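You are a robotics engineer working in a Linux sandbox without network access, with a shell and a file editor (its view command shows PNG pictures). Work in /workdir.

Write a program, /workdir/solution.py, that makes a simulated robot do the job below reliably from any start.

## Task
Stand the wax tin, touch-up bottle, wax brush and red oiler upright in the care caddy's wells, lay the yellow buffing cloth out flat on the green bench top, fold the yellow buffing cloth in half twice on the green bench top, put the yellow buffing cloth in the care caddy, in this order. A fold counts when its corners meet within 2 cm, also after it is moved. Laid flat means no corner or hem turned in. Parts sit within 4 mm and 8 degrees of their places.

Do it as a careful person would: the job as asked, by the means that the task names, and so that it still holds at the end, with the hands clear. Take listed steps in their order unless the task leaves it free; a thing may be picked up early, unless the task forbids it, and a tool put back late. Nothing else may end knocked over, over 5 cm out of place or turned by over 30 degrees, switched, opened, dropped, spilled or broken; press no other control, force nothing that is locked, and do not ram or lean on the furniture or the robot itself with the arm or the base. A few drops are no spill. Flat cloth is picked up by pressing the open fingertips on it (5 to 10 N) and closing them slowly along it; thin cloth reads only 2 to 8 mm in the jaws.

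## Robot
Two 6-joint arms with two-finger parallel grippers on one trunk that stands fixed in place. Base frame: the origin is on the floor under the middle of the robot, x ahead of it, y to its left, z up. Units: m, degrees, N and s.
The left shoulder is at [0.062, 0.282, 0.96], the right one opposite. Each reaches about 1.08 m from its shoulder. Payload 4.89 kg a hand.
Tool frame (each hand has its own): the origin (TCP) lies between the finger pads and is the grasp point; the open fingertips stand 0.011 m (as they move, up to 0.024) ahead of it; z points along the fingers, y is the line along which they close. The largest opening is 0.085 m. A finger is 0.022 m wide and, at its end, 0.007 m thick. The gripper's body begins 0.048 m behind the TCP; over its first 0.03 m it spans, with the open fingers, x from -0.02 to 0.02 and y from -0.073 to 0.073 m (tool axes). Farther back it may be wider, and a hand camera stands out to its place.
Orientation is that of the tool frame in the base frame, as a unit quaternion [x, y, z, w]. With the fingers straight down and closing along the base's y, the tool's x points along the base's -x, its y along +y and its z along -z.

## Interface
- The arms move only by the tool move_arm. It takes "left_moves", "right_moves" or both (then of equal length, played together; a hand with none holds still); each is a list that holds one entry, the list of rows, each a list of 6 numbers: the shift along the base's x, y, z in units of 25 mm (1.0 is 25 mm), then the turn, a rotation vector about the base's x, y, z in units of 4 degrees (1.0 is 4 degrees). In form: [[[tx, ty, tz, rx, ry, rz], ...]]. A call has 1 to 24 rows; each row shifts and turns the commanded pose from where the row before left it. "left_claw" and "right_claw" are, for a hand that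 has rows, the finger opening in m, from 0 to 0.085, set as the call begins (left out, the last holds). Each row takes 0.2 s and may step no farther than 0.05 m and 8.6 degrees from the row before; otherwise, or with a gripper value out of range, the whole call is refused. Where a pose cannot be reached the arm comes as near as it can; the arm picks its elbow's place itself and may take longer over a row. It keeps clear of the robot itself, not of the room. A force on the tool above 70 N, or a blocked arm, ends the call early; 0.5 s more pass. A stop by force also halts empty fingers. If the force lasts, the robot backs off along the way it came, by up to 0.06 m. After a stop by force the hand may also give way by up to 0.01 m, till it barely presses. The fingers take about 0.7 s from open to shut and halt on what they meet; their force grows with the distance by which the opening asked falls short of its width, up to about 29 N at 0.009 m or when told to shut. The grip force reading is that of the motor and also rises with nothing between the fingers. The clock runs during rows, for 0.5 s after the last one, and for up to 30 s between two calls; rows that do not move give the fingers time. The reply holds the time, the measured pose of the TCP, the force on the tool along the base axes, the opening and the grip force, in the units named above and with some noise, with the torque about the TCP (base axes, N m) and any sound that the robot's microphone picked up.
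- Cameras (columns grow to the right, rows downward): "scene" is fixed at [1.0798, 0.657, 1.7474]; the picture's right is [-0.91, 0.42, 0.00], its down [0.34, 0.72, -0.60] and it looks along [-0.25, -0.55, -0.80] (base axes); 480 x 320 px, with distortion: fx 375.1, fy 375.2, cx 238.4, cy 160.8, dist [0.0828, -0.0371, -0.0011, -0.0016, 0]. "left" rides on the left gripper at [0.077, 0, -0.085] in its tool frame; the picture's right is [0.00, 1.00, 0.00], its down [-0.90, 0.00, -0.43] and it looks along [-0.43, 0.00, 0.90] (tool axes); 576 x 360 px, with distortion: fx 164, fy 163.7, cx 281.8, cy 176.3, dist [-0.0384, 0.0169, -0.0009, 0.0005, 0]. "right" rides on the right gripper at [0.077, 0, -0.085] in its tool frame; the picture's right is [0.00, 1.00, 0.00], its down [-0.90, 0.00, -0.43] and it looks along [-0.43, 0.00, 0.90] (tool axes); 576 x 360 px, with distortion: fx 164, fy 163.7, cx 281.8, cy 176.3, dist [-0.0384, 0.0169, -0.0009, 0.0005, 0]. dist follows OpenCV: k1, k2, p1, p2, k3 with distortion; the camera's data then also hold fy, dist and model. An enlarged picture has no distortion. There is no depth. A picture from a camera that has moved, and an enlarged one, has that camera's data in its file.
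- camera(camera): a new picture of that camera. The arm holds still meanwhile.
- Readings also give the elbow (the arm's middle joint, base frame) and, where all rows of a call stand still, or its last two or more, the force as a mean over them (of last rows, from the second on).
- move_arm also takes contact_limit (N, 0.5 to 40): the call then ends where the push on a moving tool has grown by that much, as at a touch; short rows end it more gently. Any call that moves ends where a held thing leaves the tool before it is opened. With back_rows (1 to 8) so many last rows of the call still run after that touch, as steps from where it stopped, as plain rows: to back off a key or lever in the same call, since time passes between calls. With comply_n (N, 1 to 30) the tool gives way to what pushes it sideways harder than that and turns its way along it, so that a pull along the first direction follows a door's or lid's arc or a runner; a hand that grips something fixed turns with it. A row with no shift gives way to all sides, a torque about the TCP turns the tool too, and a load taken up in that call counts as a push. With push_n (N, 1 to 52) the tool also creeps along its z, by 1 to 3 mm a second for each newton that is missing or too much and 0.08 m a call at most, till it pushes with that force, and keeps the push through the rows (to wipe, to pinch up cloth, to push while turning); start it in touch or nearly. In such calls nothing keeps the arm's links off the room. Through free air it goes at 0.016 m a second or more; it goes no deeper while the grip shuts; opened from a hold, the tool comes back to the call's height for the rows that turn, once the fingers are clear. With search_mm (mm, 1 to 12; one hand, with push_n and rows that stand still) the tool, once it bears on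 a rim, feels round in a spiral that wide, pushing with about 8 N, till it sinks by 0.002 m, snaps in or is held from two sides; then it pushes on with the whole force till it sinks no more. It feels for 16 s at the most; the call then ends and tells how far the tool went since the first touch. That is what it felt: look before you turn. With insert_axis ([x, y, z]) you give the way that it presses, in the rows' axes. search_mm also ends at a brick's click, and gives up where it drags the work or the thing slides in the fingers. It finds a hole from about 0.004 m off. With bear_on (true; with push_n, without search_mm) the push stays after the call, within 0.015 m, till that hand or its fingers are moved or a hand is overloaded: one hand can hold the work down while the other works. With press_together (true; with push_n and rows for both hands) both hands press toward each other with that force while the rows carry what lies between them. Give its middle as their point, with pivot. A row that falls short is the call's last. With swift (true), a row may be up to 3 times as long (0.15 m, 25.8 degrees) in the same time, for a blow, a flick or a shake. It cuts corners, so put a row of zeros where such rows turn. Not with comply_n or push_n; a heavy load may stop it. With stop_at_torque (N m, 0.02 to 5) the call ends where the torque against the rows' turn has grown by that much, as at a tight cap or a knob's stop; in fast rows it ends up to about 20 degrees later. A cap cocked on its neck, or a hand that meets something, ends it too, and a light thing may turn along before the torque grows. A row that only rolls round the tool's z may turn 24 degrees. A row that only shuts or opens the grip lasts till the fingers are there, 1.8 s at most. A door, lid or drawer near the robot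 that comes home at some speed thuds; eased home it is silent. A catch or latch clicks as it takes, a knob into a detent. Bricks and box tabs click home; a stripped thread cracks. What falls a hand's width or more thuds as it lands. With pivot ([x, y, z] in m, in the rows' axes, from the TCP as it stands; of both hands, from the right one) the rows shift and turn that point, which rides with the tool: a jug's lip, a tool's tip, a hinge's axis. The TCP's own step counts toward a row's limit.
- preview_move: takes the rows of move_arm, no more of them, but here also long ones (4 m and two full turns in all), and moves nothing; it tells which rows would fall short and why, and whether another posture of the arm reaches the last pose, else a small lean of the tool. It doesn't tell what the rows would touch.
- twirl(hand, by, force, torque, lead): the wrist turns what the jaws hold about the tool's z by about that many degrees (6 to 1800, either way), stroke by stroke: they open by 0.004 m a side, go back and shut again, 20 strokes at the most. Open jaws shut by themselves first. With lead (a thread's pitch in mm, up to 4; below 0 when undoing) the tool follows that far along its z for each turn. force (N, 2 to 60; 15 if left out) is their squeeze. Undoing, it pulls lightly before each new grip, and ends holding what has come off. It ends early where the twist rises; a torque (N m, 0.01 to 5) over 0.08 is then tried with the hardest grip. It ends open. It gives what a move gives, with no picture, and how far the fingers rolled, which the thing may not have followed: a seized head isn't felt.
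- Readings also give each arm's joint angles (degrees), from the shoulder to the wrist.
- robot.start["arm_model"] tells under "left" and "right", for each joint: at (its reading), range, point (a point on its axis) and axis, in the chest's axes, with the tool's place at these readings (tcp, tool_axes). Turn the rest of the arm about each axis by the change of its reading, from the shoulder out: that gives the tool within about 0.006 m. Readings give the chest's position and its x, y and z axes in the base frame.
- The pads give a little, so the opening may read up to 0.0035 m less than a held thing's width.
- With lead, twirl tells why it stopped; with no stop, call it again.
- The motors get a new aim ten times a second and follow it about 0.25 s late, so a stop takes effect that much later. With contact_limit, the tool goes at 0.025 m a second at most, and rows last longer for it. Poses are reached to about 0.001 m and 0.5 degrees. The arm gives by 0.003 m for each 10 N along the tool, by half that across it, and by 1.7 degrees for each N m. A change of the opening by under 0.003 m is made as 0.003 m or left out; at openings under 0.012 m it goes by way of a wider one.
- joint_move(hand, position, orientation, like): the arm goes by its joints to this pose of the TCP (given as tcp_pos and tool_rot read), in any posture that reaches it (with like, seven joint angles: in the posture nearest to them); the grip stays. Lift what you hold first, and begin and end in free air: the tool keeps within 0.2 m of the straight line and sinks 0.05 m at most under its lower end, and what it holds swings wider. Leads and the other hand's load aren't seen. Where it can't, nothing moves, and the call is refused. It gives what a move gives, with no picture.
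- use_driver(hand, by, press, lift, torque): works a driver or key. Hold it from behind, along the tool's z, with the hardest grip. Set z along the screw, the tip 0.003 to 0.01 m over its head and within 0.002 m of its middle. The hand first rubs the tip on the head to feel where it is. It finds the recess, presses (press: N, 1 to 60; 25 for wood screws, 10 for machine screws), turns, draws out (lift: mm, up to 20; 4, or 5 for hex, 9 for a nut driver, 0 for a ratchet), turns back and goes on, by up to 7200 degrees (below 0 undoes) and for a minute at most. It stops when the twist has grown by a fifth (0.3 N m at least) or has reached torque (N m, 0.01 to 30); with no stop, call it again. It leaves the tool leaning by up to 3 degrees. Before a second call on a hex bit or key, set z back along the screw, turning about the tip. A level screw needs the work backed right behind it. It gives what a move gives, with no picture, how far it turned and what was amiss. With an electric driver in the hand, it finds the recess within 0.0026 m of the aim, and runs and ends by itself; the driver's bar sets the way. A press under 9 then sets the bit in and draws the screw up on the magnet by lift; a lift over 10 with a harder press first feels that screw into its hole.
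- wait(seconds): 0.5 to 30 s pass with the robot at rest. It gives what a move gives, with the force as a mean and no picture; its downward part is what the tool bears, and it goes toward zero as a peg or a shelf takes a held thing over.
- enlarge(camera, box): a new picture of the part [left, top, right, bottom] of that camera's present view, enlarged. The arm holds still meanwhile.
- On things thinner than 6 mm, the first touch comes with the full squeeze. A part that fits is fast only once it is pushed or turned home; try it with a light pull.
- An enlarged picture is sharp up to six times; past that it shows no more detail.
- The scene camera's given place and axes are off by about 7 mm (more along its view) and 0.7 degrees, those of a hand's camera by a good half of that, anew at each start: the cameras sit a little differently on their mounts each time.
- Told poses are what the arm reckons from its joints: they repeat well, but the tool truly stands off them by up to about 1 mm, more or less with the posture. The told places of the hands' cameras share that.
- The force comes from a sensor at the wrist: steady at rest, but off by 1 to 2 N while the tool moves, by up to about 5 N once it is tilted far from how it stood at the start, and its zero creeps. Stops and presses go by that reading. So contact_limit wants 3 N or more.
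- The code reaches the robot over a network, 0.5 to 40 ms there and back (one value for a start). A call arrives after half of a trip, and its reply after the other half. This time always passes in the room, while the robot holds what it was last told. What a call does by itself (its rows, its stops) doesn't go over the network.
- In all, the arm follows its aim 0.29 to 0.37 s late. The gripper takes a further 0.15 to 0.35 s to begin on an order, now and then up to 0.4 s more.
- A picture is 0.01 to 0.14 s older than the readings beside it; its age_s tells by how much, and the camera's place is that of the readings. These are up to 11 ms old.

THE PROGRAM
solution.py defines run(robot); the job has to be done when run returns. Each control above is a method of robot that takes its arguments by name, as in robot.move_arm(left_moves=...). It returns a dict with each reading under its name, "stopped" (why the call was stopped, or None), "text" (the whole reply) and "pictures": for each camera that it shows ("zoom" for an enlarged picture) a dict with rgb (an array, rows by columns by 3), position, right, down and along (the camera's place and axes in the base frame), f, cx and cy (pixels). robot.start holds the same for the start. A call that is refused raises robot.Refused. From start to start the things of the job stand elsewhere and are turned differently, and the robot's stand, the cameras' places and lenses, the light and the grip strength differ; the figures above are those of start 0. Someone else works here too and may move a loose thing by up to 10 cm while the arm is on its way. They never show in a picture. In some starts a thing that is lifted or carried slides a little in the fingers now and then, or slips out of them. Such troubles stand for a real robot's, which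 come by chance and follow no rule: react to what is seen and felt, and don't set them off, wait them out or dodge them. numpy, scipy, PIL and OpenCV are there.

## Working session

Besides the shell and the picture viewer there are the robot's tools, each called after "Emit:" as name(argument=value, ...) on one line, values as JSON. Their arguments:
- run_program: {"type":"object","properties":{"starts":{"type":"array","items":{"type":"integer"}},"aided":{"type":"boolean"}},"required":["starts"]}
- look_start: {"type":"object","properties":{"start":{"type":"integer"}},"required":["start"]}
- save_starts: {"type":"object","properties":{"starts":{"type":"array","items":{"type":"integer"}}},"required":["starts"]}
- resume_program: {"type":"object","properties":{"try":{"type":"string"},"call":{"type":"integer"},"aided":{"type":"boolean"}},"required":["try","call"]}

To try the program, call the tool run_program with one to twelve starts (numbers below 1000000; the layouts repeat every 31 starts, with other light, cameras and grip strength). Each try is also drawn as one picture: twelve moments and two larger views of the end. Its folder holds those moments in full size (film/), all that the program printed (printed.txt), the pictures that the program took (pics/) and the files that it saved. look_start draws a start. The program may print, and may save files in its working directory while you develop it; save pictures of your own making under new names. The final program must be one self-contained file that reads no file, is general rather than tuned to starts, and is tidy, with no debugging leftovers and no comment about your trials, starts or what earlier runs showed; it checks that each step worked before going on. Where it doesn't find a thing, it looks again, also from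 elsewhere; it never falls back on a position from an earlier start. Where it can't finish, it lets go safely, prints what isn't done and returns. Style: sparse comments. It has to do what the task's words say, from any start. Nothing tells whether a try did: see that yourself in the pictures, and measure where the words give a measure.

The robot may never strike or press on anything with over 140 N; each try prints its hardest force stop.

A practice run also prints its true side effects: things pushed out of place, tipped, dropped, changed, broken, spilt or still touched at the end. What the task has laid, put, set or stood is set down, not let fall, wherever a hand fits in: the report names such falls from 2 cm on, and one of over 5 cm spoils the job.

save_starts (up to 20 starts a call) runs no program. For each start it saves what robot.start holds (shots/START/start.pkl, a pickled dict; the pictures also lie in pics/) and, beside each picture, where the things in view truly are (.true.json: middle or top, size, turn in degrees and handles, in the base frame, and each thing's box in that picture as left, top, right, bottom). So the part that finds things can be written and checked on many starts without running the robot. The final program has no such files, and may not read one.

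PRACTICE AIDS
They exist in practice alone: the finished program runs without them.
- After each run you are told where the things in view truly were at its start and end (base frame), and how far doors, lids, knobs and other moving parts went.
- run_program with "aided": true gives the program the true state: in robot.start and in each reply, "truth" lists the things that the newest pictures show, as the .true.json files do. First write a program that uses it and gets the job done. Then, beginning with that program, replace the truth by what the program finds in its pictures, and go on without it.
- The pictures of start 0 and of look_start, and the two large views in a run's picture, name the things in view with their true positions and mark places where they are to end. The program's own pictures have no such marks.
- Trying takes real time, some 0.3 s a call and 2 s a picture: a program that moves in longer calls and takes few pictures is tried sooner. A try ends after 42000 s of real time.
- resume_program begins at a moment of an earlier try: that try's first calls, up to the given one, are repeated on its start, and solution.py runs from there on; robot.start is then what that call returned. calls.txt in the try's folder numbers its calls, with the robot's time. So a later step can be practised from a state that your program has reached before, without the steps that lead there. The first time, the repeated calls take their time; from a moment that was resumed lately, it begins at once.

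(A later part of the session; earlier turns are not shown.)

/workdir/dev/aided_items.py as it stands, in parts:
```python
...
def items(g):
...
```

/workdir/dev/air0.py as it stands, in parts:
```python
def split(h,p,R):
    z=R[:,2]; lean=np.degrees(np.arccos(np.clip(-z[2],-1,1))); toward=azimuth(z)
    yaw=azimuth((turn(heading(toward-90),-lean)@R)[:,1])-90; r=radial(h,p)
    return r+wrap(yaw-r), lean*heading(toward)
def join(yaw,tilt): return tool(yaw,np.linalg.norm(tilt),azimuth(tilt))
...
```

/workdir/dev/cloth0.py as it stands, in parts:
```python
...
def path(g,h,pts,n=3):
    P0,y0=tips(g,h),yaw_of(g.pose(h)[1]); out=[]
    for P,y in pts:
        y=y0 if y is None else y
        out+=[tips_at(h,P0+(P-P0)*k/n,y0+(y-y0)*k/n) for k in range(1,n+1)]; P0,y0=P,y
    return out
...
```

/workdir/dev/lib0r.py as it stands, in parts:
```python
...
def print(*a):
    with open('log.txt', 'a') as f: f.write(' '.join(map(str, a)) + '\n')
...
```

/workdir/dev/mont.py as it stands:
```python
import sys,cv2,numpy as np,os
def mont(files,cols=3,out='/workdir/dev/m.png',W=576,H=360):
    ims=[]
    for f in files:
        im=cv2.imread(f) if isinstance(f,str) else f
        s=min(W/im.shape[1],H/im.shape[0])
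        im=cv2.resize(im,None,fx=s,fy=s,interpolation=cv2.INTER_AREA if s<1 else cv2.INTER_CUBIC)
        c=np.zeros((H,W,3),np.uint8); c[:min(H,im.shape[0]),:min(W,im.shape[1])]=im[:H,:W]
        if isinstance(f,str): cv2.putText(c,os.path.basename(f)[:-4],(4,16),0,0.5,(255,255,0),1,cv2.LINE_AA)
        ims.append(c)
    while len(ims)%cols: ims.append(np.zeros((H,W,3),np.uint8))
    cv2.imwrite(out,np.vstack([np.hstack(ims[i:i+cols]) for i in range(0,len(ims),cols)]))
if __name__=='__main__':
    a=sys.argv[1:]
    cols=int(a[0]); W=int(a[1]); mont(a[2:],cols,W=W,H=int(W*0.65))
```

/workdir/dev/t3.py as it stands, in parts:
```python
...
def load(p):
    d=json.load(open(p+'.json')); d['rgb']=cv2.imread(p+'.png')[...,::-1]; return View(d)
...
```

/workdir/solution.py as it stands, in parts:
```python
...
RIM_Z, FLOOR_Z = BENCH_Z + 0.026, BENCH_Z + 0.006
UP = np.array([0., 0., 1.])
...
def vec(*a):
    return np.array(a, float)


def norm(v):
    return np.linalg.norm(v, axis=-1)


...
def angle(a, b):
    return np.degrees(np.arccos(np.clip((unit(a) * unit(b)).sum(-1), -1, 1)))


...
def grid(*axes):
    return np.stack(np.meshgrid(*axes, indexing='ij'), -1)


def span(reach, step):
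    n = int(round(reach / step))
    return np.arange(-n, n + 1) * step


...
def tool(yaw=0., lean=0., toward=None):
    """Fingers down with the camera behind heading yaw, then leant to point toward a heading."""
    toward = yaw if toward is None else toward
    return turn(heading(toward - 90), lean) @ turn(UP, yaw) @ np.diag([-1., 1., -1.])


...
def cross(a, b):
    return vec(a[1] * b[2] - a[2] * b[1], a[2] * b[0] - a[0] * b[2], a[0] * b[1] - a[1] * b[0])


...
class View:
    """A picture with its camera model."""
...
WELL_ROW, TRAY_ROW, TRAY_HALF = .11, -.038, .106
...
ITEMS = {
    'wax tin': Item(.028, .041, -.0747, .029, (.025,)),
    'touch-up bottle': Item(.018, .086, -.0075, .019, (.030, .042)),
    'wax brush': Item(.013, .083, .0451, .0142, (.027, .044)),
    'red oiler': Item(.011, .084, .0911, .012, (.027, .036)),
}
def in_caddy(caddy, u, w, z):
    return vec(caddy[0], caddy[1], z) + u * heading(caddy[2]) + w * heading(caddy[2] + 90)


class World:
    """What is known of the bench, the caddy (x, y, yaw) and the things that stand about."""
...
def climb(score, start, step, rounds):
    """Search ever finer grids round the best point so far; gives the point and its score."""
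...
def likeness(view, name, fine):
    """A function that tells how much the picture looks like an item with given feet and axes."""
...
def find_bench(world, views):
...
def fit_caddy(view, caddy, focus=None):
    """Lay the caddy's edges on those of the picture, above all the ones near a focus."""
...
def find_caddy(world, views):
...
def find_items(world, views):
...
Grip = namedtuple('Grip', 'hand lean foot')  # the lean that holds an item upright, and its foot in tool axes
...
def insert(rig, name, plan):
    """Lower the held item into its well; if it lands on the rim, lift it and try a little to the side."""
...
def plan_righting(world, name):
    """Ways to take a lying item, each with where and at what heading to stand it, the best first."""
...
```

```bash
cd /workdir; bash dev/cl.sh 035 166 168 170 | cut -c1-250
```

```text
== 166
 R0@226 o0.17 l4 H359 r3 T340 l3 T303 away 
 R1@282 o0.87 [336 344 274 323] b17 s44 a.884 (1.9,339,0.66) l3 r4 T279 toward ob.73 [339 335 338 344] b4 s6 a1.017 B B B B 
 R2@349 o1.0 [339 334 338 343] b3 s6 a1.014 
 FLAT o1.0 >first_f@351  [338 334 338 343] b4 s7 a1.012 l6/r3 >turn_st@369 29,31 !cloth does not lie as it should 
 R0@376 o0.56 l5 H292 r4 H302 l12 H339 r3 H333 l5 T349 l3 T210 away 
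 R1@491 o0.67 (4.9,324,0.69) l3 r5 T266 toward ob.72 [344 341 332 335] b4 s6 a1.011 B B B B 
 R2@558 o1.0 [343 340 331 334] b4 s6 a1.004 
 FLAT o1.0 >first_f@560  [343 340 332 335] b4 s6 a1.007 l3/r5 >turn_st@578 22,38 gap29 !corners of fold do not meet >turn_st@583 22,38 gap29 !corners of fold do not meet >turn_st@588 22,38 gap30 !corners of fold do not meet !cloth cannot be folded an
 R0@597 o0.53 l5 H328 r4 H382 l10 T321 !left hand cannot get at corner at [ 0.69 -0.07  0.74 
 R1@661 o0.37 l3 H384 r7 T355 l4 !arms would meet at [0.69 0.09 0.85] 
 R2@712 o0.3 l2 H354 r2 T360 l2 T197 away 
 R3@767 o0.43 l2 H393 r3 T411 l7 T184 !hands hold cloth too close together 
 R4@821 o0.2 l3 H363 r5 T377 l10 T227 away 
 R5@876 o0.69 (6.7,232,0.65) l3 r2 T259 toward ob.71 [343 340 334 337] b7 s0 a1.015 B B B B 
 R6@944 o1.0 [342 340 334 338] b6 s1 a1.016 
 FLAT o1.0 >first_f@946  [342 339 334 338] b6 s0 a1.016 l3/r4 >turn_st@964 3,9 gap8 >second_@978 3,8 g2.3 g2.8 !ow['time_s']>CAP: raise RuntimeError('cap') !rror: cap real 4436 
== 168
 R0@147 o0.17 l4 H226 r7 H301 l2 H396 r5 T337 l3 T170 !hands hold cloth too close together 
 R1@240 o0.17 l4 H320 r11 H308 l2 H347 r3 T332 l7 T227 away 
 R2@335 o0.75 (18.7,251,0.95) l3 r3 T188 !hands hold cloth too close together 
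 R3@361 o0.22 l4 H150 r8 H403 l2 T380 l4 T259 away 
 R4@437 o0.36 l3 H410 r4 T398 l6 T151 !hands hold cloth too close together 
 R5@490 o0.15 l4 H237 r8 H332 l4 H334 r6 H361 l3 T372 l4 T231 away 
 R6@605 o0.38 l10 H222 r4 H308 l3 H316 r4 H333 l4 T342 l4 T174 !hands hold cloth too close together 
 R7@717 o0.2 l3 H294 r3 H389 l2 T365 l5 T198 away 
 R8@792 o0.59 l4 H368 r10 T359 l0 l0 !left hand cannot get at corner at [0.75 0.09 0.74] 
 R9@858 o0.3 l8 H244 r5 H286 l3 H315 r3 H354 l9 T365 l2 T253 away 
 R10@973 o0.88 [324 306 324 321] b27 s22 a.881 (7.5,312,0.65) l6 r4 T249 toward !ow['time_s']>CAP: raise RuntimeError('cap') !rror: cap real 5309 
== 170
 R0@127 o0.16 l8 H255 r4 H352 l2 T356 l8 T185 !hands hold cloth too close together 
 R1@200 o0.18 l4 H333 r4 H331 l2 H340 r2 H306 l3 T263 away 
 R2@297 o0.41 l2 H380 r6 T283 away 
 R3@334 o0.33 l4 H352 r2 T370 l3 T170 !hands hold cloth too close together 
 R4@387 o0.19 l3 H248 r6 H319 l6 H234 r6 H253 l2 T288 away 
 R5@483 o0.37 l3 H364 r2 T369 l1 l4 T230 away 
 R6@547 o0.44 l2 H356 r6 T325 l2 T193 away 
 R7@602 o0.43 l2 H374 r5 T362 l8 T150 !hands hold cloth too close together 
 R8@655 o0.14 l10 H215 r6 H199 l3 H190 r3 H245 l2 T224 away 
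 R9@751 o0.41 l2 H347 r2 T358 l4 T184 !hands hold cloth too close together 
 R10@804 o0.17 l8 H244 r4 H322 l2 H339 r4 H292 l2 T285 away 
 R11@901 o0.55 l5 H352 r2 T342 l6 T236 away 
 R12@956 o0.37 l3 !ow['time_s']>CAP: raise RuntimeError('cap') !rror: cap real 5448 
```

```bash
cd /workdir && sed -n '/ITEM wax brush/,$p' runs/035_start167/log.txt | grep -v "caddy\|item red\|mount" | cut -c1-150 | head -30
```

```text
ITEM wax brush 97 [8.0, 0.044, 42.707, 84.59]
   look wax brush [ 3.2 -0.7  0. ] 0.72 true [0, 0, 1] tilt 0/0
   look wax brush [0.2 0.5 0. ] 0.7 true [0, -1, 1] tilt 0/0
   held [  1.   0. -10.] 0.36 w 0.0240 true [2, 13, -15] tilt 3/10
TROUBLE the wax brush has slid in the fingers
   held [  1.   0. -11.] 0.34 w 0.0240 true [2, 12, -15] tilt 3/11
   item wax brush [ 0.7204 -0.2324  0.746 ] 0.23 true [143, 347, -34] tilt 90/0
   lying wax brush [0.8813 0.0778 0.753 ] [-0.48  0.88  0.  ] 0.53 true [1, 1, 0] tilt 90/90
TROUBLE neither hand can stand the wax brush up
   item wax brush [0.8413 0.4283 0.74  ] 0.23 true [22, -313, -28] tilt 90/0
   lying wax brush [0.8798 0.0785 0.753 ] [-0.48  0.88  0.  ] 0.53 true [3, 0, 0] tilt 90/90
TROUBLE neither hand can stand the wax brush up
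   item wax brush [0.8418 0.428  0.74  ] 0.22 true [21, -313, -28] tilt 90/0
   lying wax brush [0.8803 0.0773 0.753 ] [-0.45  0.89  0.  ] 0.54 true [1, 1, 0] tilt 90/90
TROUBLE neither hand can stand the wax brush up
   item wax brush [ 0.7202 -0.2316  0.746 ] 0.23 true [143, 347, -34] tilt 90/0
   lying wax brush [0.8806 0.0785 0.753 ] [-0.48  0.88  0.  ] 0.53 true [2, 0, 0] tilt 90/90
TROUBLE neither hand can stand the wax brush up
   item wax brush [0.843  0.4253 0.74  ] 0.22 true [20, -310, -28] tilt 90/0
   lying wax brush [0.8798 0.0785 0.753 ] [-0.48  0.88  0.  ] 0.54 true [3, 0, 0] tilt 90/90
TROUBLE neither hand can stand the wax brush up
   item wax brush [ 0.7202 -0.2309  0.746 ] 0.23 true [143, 346, -34] tilt 90/0
   lying wax brush [0.8801 0.0775 0.753 ] [-0.45  0.89  0.  ] 0.53 true [2, 0, 0] tilt 90/90
TROUBLE neither hand can stand the wax brush up
   item wax brush [ 0.722  -0.2302  0.746 ] 0.24 true [141, 345, -34] tilt 90/0
   lying wax brush [0.8791 0.0793 0.753 ] [-0.48  0.88  0.  ] 0.53 true [4, -1, 0] tilt 90/90
TROUBLE neither hand can stand the wax brush up
   item wax brush [0.8395 0.4265 0.74  ] 0.21 true [23, -312, -28] tilt 90/0
   lying wax brush [0.8803 0.0773 0.753 ] [-0.45  0.89  0.  ] 0.53 true [1, 1, 0] tilt 90/90
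TROUBLE neither hand can stand the wax brush up
```

```bash
cd /workdir && bash dev/cl.sh 035 155 157 159 160 165 169 171 173 | sed -E 's/\[[0-9 ]+\] //g; s/ s[0-9]+ a[0-9.]+//g; s/@[0-9]+//g' | cut -c1-200
```

```text
== 155
 R0 o0.17 l5 H279 r3 H314 l5 H323 r2 H382 l4 T293 away 
 R1 o0.49 l5 H387 r4 T338 l3 T260 away 
 R2 o0.66 (6.3,292,0.73) l3 r3 T242 toward ob.72 b5 B B B B 
 R3 o1.0 b4 
 FLAT o1.0 >first_f  b4 l3/r3 >turn_st 7,9 gap7 >second_ 6,7 g2.4 g2.4 >turn_st 5 gap12 >stow 5 g4.0 in tray -12 misfit 0.4 STOWED 7 real 2145 
== 157
 R0 o0.15 l6 H275 r2 H371 l3 T349 l2 T242 away 
 R1 o0.84 (1.7,331,0.7) l3 r2 T280 toward ob.76 b6 B B B B 
 R2 o1.0 b6 
 FLAT o1.0 >first_f  b6 l3/r3 >turn_st 2,5 gap3 >second_ 3,5 g2.4 g2.8 >turn_st 9 gap12 >stow 10 g4.1 in tray -16 misfit 1.9 STOWED 13 real 1744 
== 159
 R0 o0.16 l9 H249 r3 H374 l4 T353 l4 T250 away 
 R1 o0.81 (1.9,335,0.68) l2 r7 T278 toward ob.76 b4 B B B B 
 R2 o1.0 b3 
 FLAT o1.0 >first_f  b4 l3/r3 >turn_st 3,5 gap5 >second_ 3,4 g2.7 g2.3 >turn_st 6 gap11 >stow 6 g4.3 in tray -14 misfit 1.1 STOWED 7 real 1701 
== 160
 R0 o0.16 l3 H277 r3 H333 l4 H364 r3 T332 l3 T180 !hands hold cloth too close together 
 R1 o0.16 l8 H318 r3 H290 l4 H342 r2 H276 l8 T363 l7 !arms would meet at [0.7  0.13 0.85] 
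 R2 o0.39 l4 H323 r5 H343 l3 H376 r7 T210 away 
 R3 o0.6 l2 H416 r7 T382 l4 T174 !hands hold cloth too close together 
 R4 o0.21 l4 H282 r2 H362 l2 T334 l2 !arms would meet at [0.72 0.12 0.84] 
 R5 o0.52 l3 H391 r3 T363 l3 T213 away 
 R6 o0.78 (9.5,262,0.66) l4 r3 T221 toward ob.69 b13 B 
 R7 o0.95 b12 (13.1,324,0.96) l2 r2 T275 away b25 B 
 R8 o0.98 b27 (0.9,336,0.65) l6 r2 T279 toward ob.77 b4 B B B B 
 R9 o1.0 b4 
 FLAT o1.0 >first_f  b4 l3/r3 >turn_st 4,5 gap5 >second_ 4,5 g2.5 g2.5 >turn_st 4 gap9 >stow 4 g4.0 in tray -16 misfit 1.3 STOWED 12 real 4108 
== 165
 R0 o0.17 l6 H289 r0 !lost on trial lift r4 H242 l4 H317 r0 r2 H351 l4 T319 l6 T179 !hands hold cloth too close together 
 R1 o0.18 l3 H344 r4 H264 l12 H391 r4 T336 l2 !arms would meet at [0.7  0.07 0.85] 
 R2 o0.33 l1 l9 H259 r3 H325 l2 H395 r3 T377 l2 T250 away 
 R3 o0.93 b28 (5.7,319,0.64) l3 r7 T266 toward ob.72 b7 B B B B 
 R4 o1.0 b5 
 FLAT o1.0 >first_f  b5 l3/r3 >turn_st 6,13 gap2 >second_ 5,13 g2.3 g2.3 >turn_st 8 gap6 >stow 8 g4.1 in tray -10 misfit 2.9 STOWED 14 real 2942 
== 169
 R0 o0.15 l10 H205 r4 H310 l3 H387 r3 T369 l7 T172 !hands hold cloth too close together 
 R1 o0.16 l3 H357 r2 T321 l4 T198 away 
 R2 o0.66 (3.3,250,0.66) l2 r10 T198 toward ob.59 
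 R3 o0.79  l5 H399 r2 T422 l4 T237 away 
 R4 o0.71 (12.7,298,0.74) l4 r6 T287 toward !arms would meet at [0.59 0.   1.05] 
 R5 o0.23 l4 H224 r4 H322 l7 H359 r5 T270 away 
 R6 o0.69 (7.7,311,0.71) l2 r3 T263 toward ob.73 b6 B B B B 
 R7 o1.0 b5 
 FLAT o1.0 >first_f  b5 l4/r4 >turn_st 6,8 gap5 >second_ 6,7 g2.7 g2.3 >turn_st 7 gap11 >stow 7 g4.3 in tray -17 misfit 1.0 STOWED 14 real 3302 
== 171
 R0 o0.16 l6 H301 r4 H307 l2 H390 r2 T357 l2 !arms would meet at [0.76 0.09 0.92] 
 R1 o0.58 l2 H350 r3 T381 l2 T236 away 
 R2 o0.69 (5.4,283,0.72) l5 r3 T234 toward ob.65 
 R3 o0.91 b17 (3.2,305,0.62) l2 r2 T254 away 
 R4 o0.93 b30 (6.0,334,0.64) l2 r2 T269 toward ob.74 b7 B B B B 
 R5 o1.0 b4 
 FLAT o1.0 >first_f  b4 l3/r3 >turn_st 3,15 gap2 >second_ 2,15 g2.4 g2.4 >turn_st 10 gap12 >stow 10 g4.0 in tray -14 misfit 1.8 STOWED 7 real 2513 
== 173
 R0 o0.19 l5 H229 r4 H346 l4 T271 away 
 R1 o0.47 l2 H382 r4 T367 l4 T260 away 
 R2 o0.6 (7.8,318,0.74) l2 r3 T253 toward ob.74 b4 B B B B 
 R3 o1.0 b4 
 FLAT o1.0 >first_f  b4 l3/r3 >turn_st 5,11 gap4 >second_ 5,10 g2.8 g2.8 >turn_st 5 gap10 >stow 5 g4.3 in tray -9 misfit 1.6 STOWED 7 real 1964 
```

```bash
cd /workdir && for s in 166 171 165; do grep -A8 "STEP first_fold" runs/035_start$s/log.txt | grep -v "STEP\|^--" | cut -c1-130 | head -$([ $s = 166 ] && echo 14 || echo 6); echo; done; grep -n "STEP\|ROUND" runs/035_start166/log.txt | head -8 | tr '\n' ' '; ls runs/035_start166/ | grep survey | tr '\n' ' '; ls runs/035_start166/pics | grep "^3[56].*png\|^5[67].*png" | tr '\n' ' '
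```

```text
   shape [338. 334. 338. 343.] blunt 4 skew 7 area 1.012
   fold {'left': ([0.78, 0.28], 89, 0), 'right': ([0.78, -0.02], 89, 0)}
   pinch left 0.0064 lean 0 right 0.0028 lean 0
   cloth [[517, -72, 54], [524, -64, 21], [513, 271, 22], [512, 265, 56]] 0.08 top 205 t=521/1301
   cloth [[647, -71, 2], [618, -66, 1], [618, 270, 1], [649, 265, 3]] 0.56 top 8 t=536/1349
   shape [344. 186. 344. 186.] blunt 8 skew 4 area 0.563
TROUBLE the cloth does not lie as it should
   shape [343. 340. 332. 335.] blunt 4 skew 6 area 1.007
   fold {'left': ([0.78, 0.27], 88, 0), 'right': ([0.78, -0.04], 88, 0)}
   pinch left 0.0028 lean 0 right 0.0048 lean 0
   cloth [[512, 275, 57], [500, 251, 28], [520, -78, 42], [502, -57, 38]] 0.09 top 206 t=896/2312
   cloth [[651, 274, 1], [619, 253, 6], [632, -77, 1], [627, -56, 8]] 0.53 top 17 t=912/2343
   shape [166. 345. 181. 350.] blunt 15 skew 6 area 0.534
   gap 29 [166. 345. 181. 350.]

   shape [335. 336. 337. 335.] blunt 4 skew 0 area 0.998
   fold {'left': ([0.8, 0.25], -91, 0), 'right': ([0.79, -0.06], 89, 0)}
   pinch left 0.0027 lean 0 right 0.0027 lean 0
   cloth [[531, -90, 38], [524, 243, 40], [514, 249, 40], [508, -80, 43]] 0.09 top 207 t=719/2131
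   cloth [[640, -90, 1], [640, 243, 1], [638, 245, 2], [642, -81, 14]] 0.5 top 14 t=735/2166
   shape [339. 169. 336. 169.] blunt 5 skew 2 area 0.504

   shape [338. 336. 333. 331.] blunt 5 skew 15 area 0.991
   fold {'left': ([0.79, 0.24], -90, 0), 'right': ([0.79, -0.07], 90, 0)}
   pinch left 0.0029 lean 0 right 0.0029 lean 0
   cloth [[510, 250, 39], [499, -76, 43], [516, -89, 38], [531, 235, 42]] 0.08 top 207 t=889/2595
   cloth [[632, 245, 6], [641, -81, 11], [636, -88, 1], [634, 241, 1]] 0.51 top 16 t=904/2625
   shape [169. 341. 169. 336.] blunt 16 skew 1 area 0.503

68:ROUND 0 call 226 88:ROUND 1 call 282 110:ROUND 2 call 349 114:STEP first_fold 351 120:STEP turn_strip 369 125:ROUND 0 call 376 160:ROUND 1 call 491 182:ROUND 2 call 558 v01_survey.jpg v07_survey.jpg v10_survey.jpg v11_survey.jpg v12_survey.jpg v13_survey.jpg v14_survey.jpg v15_survey.jpg v16_survey.jpg v28_survey.jpg v31_survey.jpg v32_survey.jpg v33_survey.jpg v34_survey.jpg v35_survey.jpg v36_survey.jpg v37_survey.jpg v38_survey.jpg v39_survey.jpg v46_survey.jpg v52_survey.jpg v58_survey.jpg v64_survey.jpg v70_survey.jpg v73_survey.jpg v74_survey.jpg v75_survey.jpg v76_survey.jpg v77_survey.jpg v78_survey.jpg 365_zoom.png 563_zoom.png 564_left.png 566_zoom.png 
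```

```bash
cd /workdir && sed -n 104,124p runs/035_start167/calls.txt | cut -c1-110; ls runs/035_start167/pics | awk -F_ '$1>=104 && $1<=126' | grep png | tr '\n' ' '
```

```text
104 129.3 s move_arm
105 130.7 s move_arm
106 130.7 s enlarge
107 132.8 s move_arm
108 132.8 s enlarge
109 134.4 s move_arm
110 134.5 s enlarge
111 136.5 s move_arm
112 136.5 s enlarge
113 138.6 s move_arm
114 138.6 s enlarge
115 138.7 s enlarge
116 144.5 s move_arm
117 147.2 s move_arm
118 147.2 s enlarge
119 148.3 s move_arm
120 150.0 s move_arm
121 151.1 s move_arm
122 151.9 s move_arm
123 154.4 s move_arm
124 157.9 s move_arm
105_zoom.png 108_zoom.png 109_zoom.png 115_zoom.png 116_zoom.png 118_zoom.png 122_zoom.png 126_zoom.png 
```

```bash
cd /workdir && python3 - <<'EOF'
import pickle,glob,cv2,numpy as np
fs=[]
for f in sorted(glob.glob('runs/035_start167/d*.pkl'),key=lambda f:int(f.split('/d')[-1][:-4])):
    d=pickle.load(open(f,'rb'))
    if d['kind']=='held' and d['name']=='wax brush':
        t=next((t for t in d['truth'] if 'brush' in t['name']),None)
        print(f[-7:],d['hand'],d['poses'][d['hand']][0].round(3),d['poses'][d['hand']][2],t and (np.round(t['centre'],3),t['tilt']))
        cv2.imwrite('/tmp/h%s.png'%f[-6:-4],d['view']['rgb'][...,::-1]); fs.append('/tmp/h%s.png'%f[-6:-4])
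open('/tmp/fs','w').write(' '.join(fs[-4:]))
EOF
python3 dev/mont.py 4 260 $(cat /tmp/fs)
```

```text
d42.pkl right [0.649 0.272 0.824] 0.0259 (array([0.65 , 0.273, 0.797]), 0)
d43.pkl right [0.661 0.192 0.824] 0.0259 (array([0.662, 0.193, 0.796]), 0)
d44.pkl right [0.67  0.138 0.824] 0.0259 (array([0.671, 0.14 , 0.796]), 0)
d45.pkl right [0.682 0.059 0.824] 0.0259 (array([0.683, 0.061, 0.796]), 0)
d46.pkl right [ 0.696 -0.021  0.824] 0.024 (array([ 0.7  , -0.003,  0.782]), 3)
d47.pkl right [ 0.696 -0.021  0.824] 0.024 (array([ 0.7  , -0.003,  0.782]), 3)
d48.pkl right [ 0.7   -0.007  0.827] 0.024 (array([0.702, 0.004, 0.783]), 8)
```

View /workdir/dev/m.png

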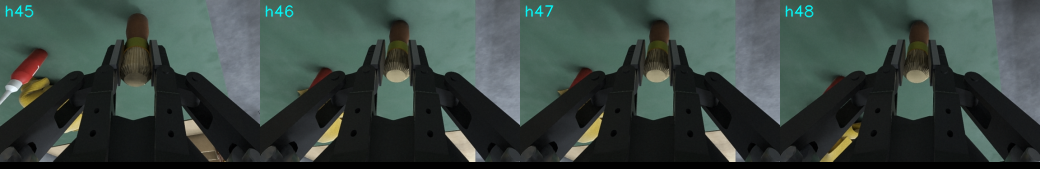

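```bash
cd /workdir && cat > dev/t36.py <<'EOF'
import sys,glob,pickle,time; sys.path.insert(0,'/workdir')
from solution import *
import solution as S
def est(d,wide,cap):
    view=View.__new__(View); view.__dict__.update(d['view']); name=d['name']; grip=Grip(*d['grip']); p,R,w=d['poses'][grip.hand]
    likely, pad = likeness(view, name, 2), vec(0, 0, .011)
    def placed(changes):
        across, along, tilt = changes.T[:, :, None]
        T = Rotation.from_rotvec(tilt * vec(0, 1, 0), degrees=True)
        axes = T.apply(tool(0, grip.lean)[2])
        return p + (pad + T.apply(grip.foot - pad) + across * np.cross((0, 1, 0), axes) - along * axes) @ R.T, axes @ R.T
    def score(changes):
        return likely(*placed(changes), 0) - np.minimum((changes[:, 0] / .014) ** 2,cap) - np.minimum(abs(changes[:, 1:]) / (.2, 200), .06).sum(1)
    changes = grid(span(.002, .002), np.arange(-.006, .043, .003), span(48, 8)).reshape(-1, 3)
    if wide: changes=np.vstack([changes,grid(span(.021,.003),np.arange(0,.043,.003),span(16,8)).reshape(-1,3)])
    change, value = climb(score, changes[np.argmax(score(changes))], vec(.001, .001, 3), 2)
    foot, axis = np.concatenate(placed(change[None]))
    t=next((t for t in d['truth'] if name in t['name'] and 'centre' in t),None)
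    if not t: return None
    return (change*(1000,1000,1)).round().astype(int).tolist(),round(value,2),round(1000*norm(vec(*t['centre'])-foot-axis*ITEMS[name].height/2)),round(angle(axis,UP)),t['tilt']
import random
n=0;t0=time.time()
fs=sorted(glob.glob('runs/03[0-5]_*/d*.pkl')); random.seed(1)
for f in fs:
    d=pickle.load(open(f,'rb'))
    if d['kind']!='held' or not d['truth']: continue
    grip=Grip(*d['grip']); p,R,w=d['poses'][grip.hand]; t=next((t for t in d['truth'] if d['name'] in t['name'] and 'centre' in t),None)
    if not t: continue
    off=norm(vec(*t['centre'])-(p+R@grip.foot+R@tool(0,grip.lean)[2]*ITEMS[d['name']].height/2))
    if off<.005 and random.random()>.2: continue
    a,b=est(d,0,9),est(d,1,.1); n+=1
    if max(a[2],b[2])>5 or abs(b[3]-b[4])>7: print(f[5:-4],d['name'][-5:],round(off*1000),a,b)
print(n,time.time()-t0)
EOF
timeout 560 python3 -W ignore dev/t36.py | sed 's/np.float64//g' | tail -30
```

```text
Traceback (most recent call last):
  File "/workdir/dev/t36.py", line 31, in <module>
    a,b=est(d,0,9),est(d,1,.1); n+=1
        ~~~^^^^^^^
  File "/workdir/dev/t36.py", line 6, in est
    likely, pad = likeness(view, name, 2), vec(0, 0, .011)
                  ~~~~~~~~^^^^^^^^^^^^^^^
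  File "/workdir/solution.py", line 613, in likeness
    images = {colour: np.where(view.hidden, np.float32(.4), view.match(colour)) for _, _, colour in SHAPES[name] if colour}
                               ^^^^^^^^^^^
AttributeError: 'View' object has no attribute 'hidden'
```

```bash
cd /workdir && cat > dev/t37.py <<'EOF'
import sys,glob,pickle,time; sys.path.insert(0,'/workdir')
from solution import *
import solution as S
S.note=lambda *a:None
D=[pickle.load(open(f,'rb')) for f in sorted(glob.glob('runs/035_start167/d*.pkl'),key=lambda f:int(f.split('/d')[-1][:-4]))[-4:]]
views=[]
for d in D: v=View.__new__(View); v.__dict__.update(d['view']); views.append(v)
W=World(); find_bench(W,views); find_caddy(W,views); W.seated={'wax tin','touch-up bottle'}; find_items(W,views)
pickle.dump(W,open('/tmp/W167.pkl','wb'))
P=dict(W.posts)
for drop in ([],['cloth'],['red oiler'],['cloth','red oiler']):
    W.posts={k:v for k,v in P.items() if k not in drop}
    print(drop,[(g.hand,w,round(g.lean)) for g,w,s,y in plan_righting(W,'wax brush')][:6])
EOF
python3 -W ignore dev/t37.py
```

```text
[] []
['cloth'] [('left', (1, 50), 40), ('left', (1, 40), 50), ('left', (-1, 40), -50), ('left', (-1, 30), -60), ('left', (1, 30), 60), ('left', (-1, 50), -40)]
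['red oiler'] []
['cloth', 'red oiler'] [('left', (1, 50), 40), ('left', (1, 40), 50), ('left', (-1, 40), -50), ('left', (-1, 30), -60), ('left', (1, 30), 60), ('left', (-1, 50), -40)]
```

```bash
cd /workdir && sed -i "s/    likely, pad = likeness/    view.hidden=getattr(view,'hidden',False); likely, pad = likeness/" dev/t36.py && timeout 570 python3 -W ignore dev/t36.py | sed 's/np.float64//g' | tail -30
```

```text
032_start110/d09 ottle 10 ([0, 0, 0], (0.62), 10, 0, 3) ([0, 0, 0], (0.62), 10, 0, 3)
032_start131/d100 oiler 24 ([0, 0, 3], (0.58), 24, 3, 1) ([0, 0, 3], (0.58), 24, 3, 1)
032_start131/d112 oiler 25 ([0, 0, 0], (0.6), 25, 0, 1) ([0, 0, 0], (0.6), 25, 0, 1)
032_start131/d113 oiler 25 ([0, 0, 0], (0.6), 25, 0, 1) ([0, 0, 0], (0.6), 25, 0, 1)
032_start131/d114 oiler 26 ([0, 0, 0], (0.6), 26, 0, 1) ([0, 0, 0], (0.6), 26, 0, 1)
032_start131/d115 oiler 25 ([0, 0, 0], (0.6), 25, 0, 1) ([0, 0, 0], (0.6), 25, 0, 1)
032_start131/d96 oiler 24 ([0, 0, 0], (0.56), 24, 0, 1) ([0, 0, 0], (0.56), 24, 0, 1)
032_start131/d97 oiler 25 ([0, 0, 0], (0.58), 25, 0, 1) ([0, 0, 0], (0.58), 25, 0, 1)
032_start131/d98 oiler 25 ([0, 0, 0], (0.59), 25, 0, 1) ([0, 0, 0], (0.59), 25, 0, 1)
032_start131/d99 oiler 24 ([0, 0, 0], (0.61), 24, 0, 1) ([0, 0, 0], (0.61), 24, 0, 1)
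032_start132/d102 brush 20 ([0, 0, 0], (0.62), 20, 13, 1) ([0, 0, 0], (0.62), 20, 13, 1)
032_start132/d103 brush 20 ([0, 0, 0], (0.62), 20, 13, 1) ([0, 0, 0], (0.62), 20, 13, 1)
032_start132/d104 brush 20 ([0, 0, 0], (0.63), 20, 13, 1) ([0, 0, 0], (0.63), 20, 13, 1)
032_start132/d59 ottle 19 ([0, 0, 0], (0.54), 18, 0, 3) ([0, 0, 0], (0.54), 18, 0, 3)
032_start132/d60 ottle 18 ([0, -3, 3], (0.53), 16, 3, 3) ([0, -3, 3], (0.53), 16, 3, 3)
032_start132/d61 ottle 18 ([0, 0, 0], (0.53), 19, 0, 3) ([0, 0, 0], (0.53), 19, 0, 3)
032_start132/d62 ottle 19 ([-1, -3, 3], (0.53), 16, 3, 3) ([-1, -3, 3], (0.53), 16, 3, 3)
032_start132/d73 ottle 18 ([0, 0, 0], (0.57), 18, 0, 2) ([0, 0, 0], (0.57), 18, 0, 2)
032_start132/d74 ottle 18 ([0, 0, 0], (0.57), 18, 0, 1) ([0, 0, 0], (0.57), 18, 0, 1)
032_start132/d75 ottle 18 ([-1, 0, 2], (0.57), 17, 2, 2) ([-1, 0, 2], (0.57), 17, 2, 2)
032_start132/d76 ottle 18 ([0, 0, 0], (0.51), 18, 0, 2) ([0, 0, 0], (0.51), 18, 0, 2)
033_start153/d08 x tin 47 ([0, 45, 5], (0.24), 13, 5, 0) ([0, 45, 5], (0.24), 13, 5, 0)
035_start167/d08 x tin 112 ([0, -1, 0], (0.05), 113, 0, 0) ([0, -1, 0], (0.05), 113, 0, 0)
035_start167/d46 brush 22 ([1, 0, -10], (0.36), 20, 10, 3) ([1, 0, -10], (0.36), 20, 10, 3)
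035_start167/d47 brush 22 ([1, 0, -11], (0.34), 20, 11, 3) ([1, 0, -11], (0.34), 20, 11, 3)
035_start167/d48 brush 20 ([0, 0, 0], (0.41), 19, 0, 8) ([0, 0, 0], (0.41), 19, 0, 8)
202 70.76854491233826
```

```bash
cd /workdir && cat dev/x13.py | head -30; cat > dev/t38.py <<'EOF'
import sys,glob,pickle,time; sys.path.insert(0,'/workdir')
from solution import *
for f in sys.argv[1:]:
    d=pickle.load(open('runs/%s.pkl'%f,'rb')); view=View.__new__(View); view.__dict__.update(d['view']); view.hidden=getattr(view,'hidden',False)
    name=d['name']; grip=Grip(*d['grip']); p,R,w=d['poses'][grip.hand]; t=next(t for t in d['truth'] if name in t['name'] and 'centre' in t)
    L=likeness(view,name,2); foot=vec(*t['centre'])-UP*ITEMS[name].height/2; f0=p+R@grip.foot
    print(f,((foot-f0)@R*1000).round(),round(grip.lean),[round(float(L((f0+k*(foot-f0))[None],UP,0)[0]),2) for k in (0,.25,.5,.75,1,1.25)], climb(lambda F:L(F,UP,0),foot,vec(.001,.001,.001),2)[1].round(2))
EOF
python3 -W ignore dev/t38.py 035_start167/d45 035_start167/d46 032_start131/d97 032_start132/d59 032_start132/d102 032_start110/d09
```

```text
def run(robot):
    rig=Rig(robot); W=rig.world
    rng=np.random.default_rng(int(robot.start['pictures']['scene']['rgb'].sum()))
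    for h in SIDE: rig.calibrate(h)
    find_items(W,look_over(rig))
    names=list(rng.choice(list(ITEMS),2,replace=False,p=[.1,.25,.25,.4]))
    for name in names:
        try:
            tray=rng.random()<.3
            goal=in_caddy(W.caddy,*rng.uniform(-.03,.03,2)+(0,TRAY_ROW),FLOOR_Z) if tray else free_spots(W,name,W.feet[name]+rng.uniform(-.1,.1,3)*(1,1,0))[0]+(.04,0,0)
            plan=plan_carry(W,'right',name,goal) or plan_carry(W,'left',name,goal)
            take(rig,name,plan); bring(rig,name,plan,goal); h=plan.grip.hand
            for _ in range(30):
                yaw=plan.yaw_to+rng.uniform(-100,100); tilt=(68 if 'tin' in name else 38)*rng.choice([-1,1])
                g=plan.grip._replace(lean=plan.grip.lean+tilt); path=[grip_pose(plan.grip,goal+.04*UP,yaw),grip_pose(g,goal+.04*UP,yaw),grip_pose(g,goal+(ITEMS[name].radius+.003)*UP,yaw)]
                if not rig.fault(rig.track({h:path},.2),skip=[name]): break
            rig.move({h:path},skip=[name]); rig.still({h:opening(name,.025)},5); rig.rise([h],.14,skip=[name])
            note('TOPPLED',name,tray); find_items(W,look_over(rig))
        except Exception as e:
            note('no topple',name,repr(e)); put_back(rig,name,plan.grip); find_items(W,look_over(rig))
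    note('BEGIN',rig.n)
    for name in ITEMS: stand_in_well(rig,name)
    note('ITEMS DONE',rig.n,rig.now['time_s'])
035_start167/d45 [-0. -0.  0.] 8 [0.53, 0.53, 0.53, 0.54, 0.54, 0.54] 0.6
035_start167/d46 [-14.   2.  17.] 8 [0.3, 0.35, 0.4, 0.46, 0.51, 0.52] 0.53
032_start131/d97 [ 14.   0. -20.] -15 [0.58, 0.58, 0.58, 0.57, 0.55, 0.53] 0.58
032_start132/d59 [  9.   0. -16.] 3 [0.53, 0.53, 0.54, 0.47, 0.41, 0.37] 0.5
032_start132/d102 [ 23.   0. -17.] 2 [0.37, 0.42, 0.47, 0.54, 0.54, 0.43] 0.58
032_start110/d09 [ 4.  0. -9.] 3 [0.62, 0.63, 0.61, 0.58, 0.54, 0.5] 0.6
```

```bash
cd /workdir && for f in runs/02[5-9]_*/log.txt runs/030_*/log.txt runs/03[35]_*/log.txt; do grep -B1 -E "TROUBLE.*(has slid|left the tool)" $f | sed -n '1,/ITEMS DONE/p' | grep -E "held" | sed "s|^|${f:5:12} |" | cut -c1-120; done | head -30; grep -c "RIGHTING" runs/03[035]_*/log.txt | grep -v ":0"
```

```text
030_start107    ! 67 move_arm stopped in row 24 (right hand): the held thing left the tool; the commanded pose is now th
030_start107 TROUBLE stopped in row 24 (right hand): the held thing left the tool; the commanded pose is now the measure
030_start107    ! 87 move_arm stopped in row 5 (right hand): the held thing left the tool; the commanded pose is now the
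030_start107 TROUBLE stopped in row 5 (right hand): the held thing left the tool; the commanded pose is now the measured
030_start117    ! 130 move_arm stopped in row 3 (left hand): the held thing left the tool; the commanded pose is now the
030_start117 TROUBLE stopped in row 3 (left hand): the held thing left the tool; the commanded pose is now the measured 
030_start120    ! 419 move_arm stopped in row 2 (right hand): the held thing left the tool; the commanded pose is now th
030_start120 TROUBLE stopped in row 2 (right hand): the held thing left the tool; the commanded pose is now the measured
033_start125    ! 21 move_arm stopped in row 2 (right hand): the held thing left the tool; the commanded pose is now the
033_start125 TROUBLE stopped in row 2 (right hand): the held thing left the tool; the commanded pose is now the measured
033_start126    ! 646 move_arm stopped in row 2 (right hand): the held thing left the tool; the commanded pose is now th
033_start126 TROUBLE stopped in row 2 (right hand): the held thing left the tool; the commanded pose is now the measured
033_start127    ! 67 move_arm stopped in row 5 (right hand): the held thing left the tool; the commanded pose is now the
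033_start127 TROUBLE stopped in row 5 (right hand): the held thing left the tool; the commanded pose is now the measured
033_start127    ! 855 move_arm stopped in row 2 (right hand): the held thing left the tool; the commanded pose is now th
033_start127 TROUBLE stopped in row 2 (right hand): the held thing left the tool; the commanded pose is now the measured
033_start137    ! 340 move_arm stopped in row 2 (right hand): the held thing left the tool; the commanded pose is now th
033_start137 TROUBLE stopped in row 2 (right hand): the held thing left the tool; the commanded pose is now the measured
033_start146    ! 516 move_arm stopped in row 2 (right hand): the held thing left the tool; the commanded pose is now th
033_start146 TROUBLE stopped in row 2 (right hand): the held thing left the tool; the commanded pose is now the measured
033_start146    ! 950 move_arm stopped in row 2 (left hand): the held thing left the tool; the commanded pose is now the
033_start146 TROUBLE stopped in row 2 (left hand): the held thing left the tool; the commanded pose is now the measured 
033_start153    ! 21 move_arm stopped in row 7 (right hand): the held thing left the tool; the commanded pose is now the
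033_start153 TROUBLE stopped in row 7 (right hand): the held thing left the tool; the commanded pose is now the measured
033_start153    ! 132 move_arm stopped in row 6 (right hand): the held thing left the tool; the commanded pose is now th
033_start153 TROUBLE stopped in row 6 (right hand): the held thing left the tool; the commanded pose is now the measured
035_start167    ! 21 move_arm heard: thud | stopped in row 4 (right hand): the held thing left the tool; the commanded p
035_start167 TROUBLE stopped in row 4 (right hand): the held thing left the tool; the commanded pose is now the measured
035_start167    held [  1.   0. -10.] 0.36 w 0.0240 true [2, 13, -15] tilt 3/10
035_start168    held [ 0.5 15.   0. ] 0.49 w 0.0216 true [-1, 1, 0] tilt 0/0
```

```bash
cd /workdir && for f in runs/0[12]*_*/log.txt runs/030_*/log.txt runs/03[35]_*/log.txt; do sed -n '1,/ITEMS DONE/p' $f | grep -E "^   held" | head -2 | sed "s|^|${f:5:12} |" | cut -c1-100; done | tail -14; sed -n '1,/ITEMS DONE/p' runs/035_start166/log.txt | grep -E "TROUBLE|ITEM |down" | cut -c1-80 | tr '\n' '|'
```

```text
033_start130    held [ 1.   4.5 -1.5] 0.51 w 0.0345 true [1, 0, 0] tilt 0/2
033_start130    held [2. 5. 0.] 0.53 w 0.0345 true [-1, -1, 1] tilt 0/0
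033_start153    held [ 0. 45.  5.] 0.24 w 0.0448 true [-3, 12, 0] tilt 0/5
033_start153    held [ 0.5 38.5 -4.5] 0.34 w 0.0052 true [2, 0, -1] tilt 2/4
035_start167    held [ 0.5 -1.   0. ] 0.05 w 0.0091 true [7, 51, -101] tilt 0/0
035_start167    held [  1.   0. -10.] 0.36 w 0.0240 true [2, 13, -15] tilt 3/10
035_start168    held [ 0.5 15.   0. ] 0.49 w 0.0216 true [-1, 1, 0] tilt 0/0
035_start168    held [ 0.5 15.   0. ] 0.52 w 0.0216 true [-1, 1, 0] tilt 0/0
ITEM wax tin 10 [-0.0, 0.025, -0.924, -2.59]|   down wax tin (0, 0) 0.8|ITEM touch-up bottle 35 [8.0, 0.03, 33.652, 63.089]|   down touch-up bottle (0, 0) -0.9|ITEM wax brush 63 [-0.0, 0.027, 21.934, 77.338]|   down wax brush (0, 0) 19.4|   down wax brush (0.0017, 0) 19.6|   down wax brush (0.0017, 180) 19.4|   down wax brush (0.0017, 60) 19.3|   down wax brush (0.0017, 240) 19.2|   down wax brush (0.0017, 120) 19.2|   down wax brush (0.0017, 300) 19.2|   down wax brush (0.0032, 0) 19.4|   down wax brush (0.0032, 180) 19.3|   down wax brush (0.0032, 390) 19.1|   down wax brush (0.0032, 570) 19.3|   down wax brush (0.0032, 780) 19.2|   down wax brush (0.0032, 960) 19.5|   down wax brush (0.0032, 1170) 19.7|   down wax brush (0.0032, 1350) 19.7|   down wax brush (0.0032, 1560) 19.4|   down wax brush (0.0032, 1740) 19.5|   down wax brush (0.0032, 1950) 19.1|   down wax brush (0.0032, 2130) 18.9|TROUBLE the wax brush does not go into its well|ITEM wax brush 170 [-0.0, 0.027, 41.323, 67.155]|   down wax brush (0, 0) 18.1|   down wax brush (0.0017, 0) -0.2|ITEM red oiler 194 [8.0, 0.027, 51.505, 81.002]|   down red oiler (0, 0) 0.0|
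```

```bash
cd /workdir && head -2 runs/035_start166/log.txt; sed -n '/ITEM wax brush 63/,/ITEM red/p' runs/035_start166/log.txt | grep -v down | cut -c1-110; python3 - <<'EOF'
import sys,glob,pickle; sys.path.insert(0,'/workdir')
from solution import *
k=0
for f in sorted(glob.glob('runs/035_start166/d*.pkl'),key=lambda f:int(f.split('/d')[-1][:-4])):
    d=pickle.load(open(f,'rb'))
    if d['kind']=='held' and d['name']=='wax brush':
        t=next((t for t in d['truth'] if 'brush' in t['name']),None); g=Grip(*d['grip']); p,R,w=d['poses'][d['hand']]; c=vec(*t['centre'])
        wl=in_caddy(vec(.868,-.242,89),.0451,.11,0)
        if norm((c-wl)[:2])<.02:
            k+=1
            if k in (1,2,3,4,9,10,20,23,24): print(f[-7:-4],'true-well',((c-wl)[:2]*1000).round(1),'true-believed',((c-.0415*UP-p-R@g.foot)*1000).round(1),t['tilt'],w)
EOF
for f in runs/03[35]_*/log.txt; do grep "down" $f | awk '{print $2 $3}' | uniq -c | awk '$1>1{printf "%s:%s ",$2,$1}'; done
```

```text
mount left [-1.  -2.1  9.   0.   0.   3.5] 0.15
mount right [-7.  -3.5 -9.5  0.   0.  -9.2] 0.23
ITEM wax brush 63 [-0.0, 0.027, 21.934, 77.338]
   look wax brush [3. 3. 0.] 0.71 true [-1, 0, 1] tilt 0/0
   look wax brush [-0.5  0.8  0. ] 0.72 true [-1, -1, 1] tilt 0/0
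   caddy [ 0.4 -2.3  1.4] 0.15
TROUBLE the wax brush does not go into its well
   caddy [ 0.8676 -0.2432 89.6   ] 0.52
   item red oiler [0.6458 0.2773 0.74  ] 0.48 true [6, 3, 0] tilt 0/0
   item wax brush [ 0.6348 -0.1682  0.74  ] 0.51 true [-1, 4, 1] tilt 0/0
ITEM wax brush 170 [-0.0, 0.027, 41.323, 67.155]
   look wax brush [0.5 4.5 0. ] 0.67 true [-1, 0, 1] tilt 0/0
   look wax brush [0.2 1.3 0. ] 0.68 true [-2, -2, 1] tilt 0/0
   caddy [ 1.2  1.1 -0.4] 0.22
   caddy [0.8 3.4 0.7] 0.37
   look wax brush [ 1.2 -1.3  0. ] 0.6 true [-1, 0, 1] tilt 0/0
ITEM red oiler 194 [8.0, 0.027, 51.505, 81.002]
d31 true-well [ 0.2 -1. ] true-believed [ 0.3 -0.8  0.5] 0 0.0244
d33 true-well [ 0.2 -6. ] true-believed [ 0.3 -1.5  0.2] 1 0.0244
d34 true-well [ 0.2 -4. ] true-believed [-0.5 -0.6  0.2] 1 0.0244
d35 true-well [-0.8 -7. ] true-believed [ 0.2 -0.7  0.4] 1 0.0244
d40 true-well [ 0.2 -2. ] true-believed [-0.3 -0.8  0.9] 2 0.0244
d41 true-well [-0.8 -9. ] true-believed [-0.4 -0.9  0.4] 3 0.0244
d51 true-well [ 2.2 -3. ] true-believed [ 0.2 -0.8  0.4] 3 0.0244
d64 true-well [ 0.2 -2. ] true-believed [-0.8 -0.7  0.3] 0 0.0239
touch-upbottle:2 touch-upbottle:20 touch-upbottle:3 waxbrush:21 
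```

```bash
cd /workdir && cat > dev/t39.py <<'EOF'
import sys,glob,pickle; sys.path.insert(0,'/workdir')
from solution import *
rows=[]
for r in sorted(glob.glob('runs/03[35]_*')):
    name=None
    for f in sorted(glob.glob(r+'/d*.pkl'),key=lambda f:int(f.split('/d')[-1][:-4])):
        d=pickle.load(open(f,'rb'))
        if 'name' in d: name=d['name']
        if d['kind']=='caddy' and last=='held':
            v=View.__new__(View); v.__dict__.update(d['view']); t=next((t for t in d['truth'] if 'caddy' in t['name'] and 'centre' in t),None)
            if not t: continue
            w=lambda c:in_caddy(c,ITEMS[name].well,WELL_ROW,RIM_Z); T=w(vec(*t['centre'][:2],t['yaw']))
            c,s=fit_caddy(v,d['guess'],w(d['guess'])); rows.append((round(s,2),round(1000*norm(w(d['guess'])-T),1),round(1000*norm(w(c)-T),1),list(ITEMS).index(name),f[5:-4]))
        last=d['kind']
rows.sort(); pickle.dump(rows,open('/tmp/cad.pkl','wb'))
for r in rows[:10]: print(*r)
A=np.array([r[:4] for r in rows])
for lo,hi in ((0,.25),(.25,.35),(.35,.45),(.45,1)):
    B=A[(A[:,0]>=lo)&(A[:,0]<hi)]; print(lo,len(B),'prior',B[:,1].mean().round(1),B[:,1].max(),'fit',B[:,2].mean().round(1),B[:,2].max())
EOF
python3 -W ignore dev/t39.py
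```

```text
0.15 0.7 4.7 2 035_start166/d32
0.2 0.7 1.1 3 033_start125/d72
0.21 0.8 0.7 1 035_start166/d24
0.21 1.0 1.4 1 035_start159/d23
0.22 0.6 2.4 1 035_start167/d37
0.22 2.5 0.8 2 035_start166/d63
0.23 1.8 1.8 1 035_start155/d30
0.24 0.5 1.0 2 035_start159/d30
0.24 1.3 0.5 1 033_start154/d19
0.25 0.8 1.2 0 035_start160/d14
0 9 prior 1.1 2.5 fit 1.6 4.7
0.25 53 prior 1.9 5.3 fit 1.2 3.0
0.35 31 prior 2.1 5.2 fit 1.3 2.4
0.45 6 prior 2.9 6.5 fit 1.2 2.1
```

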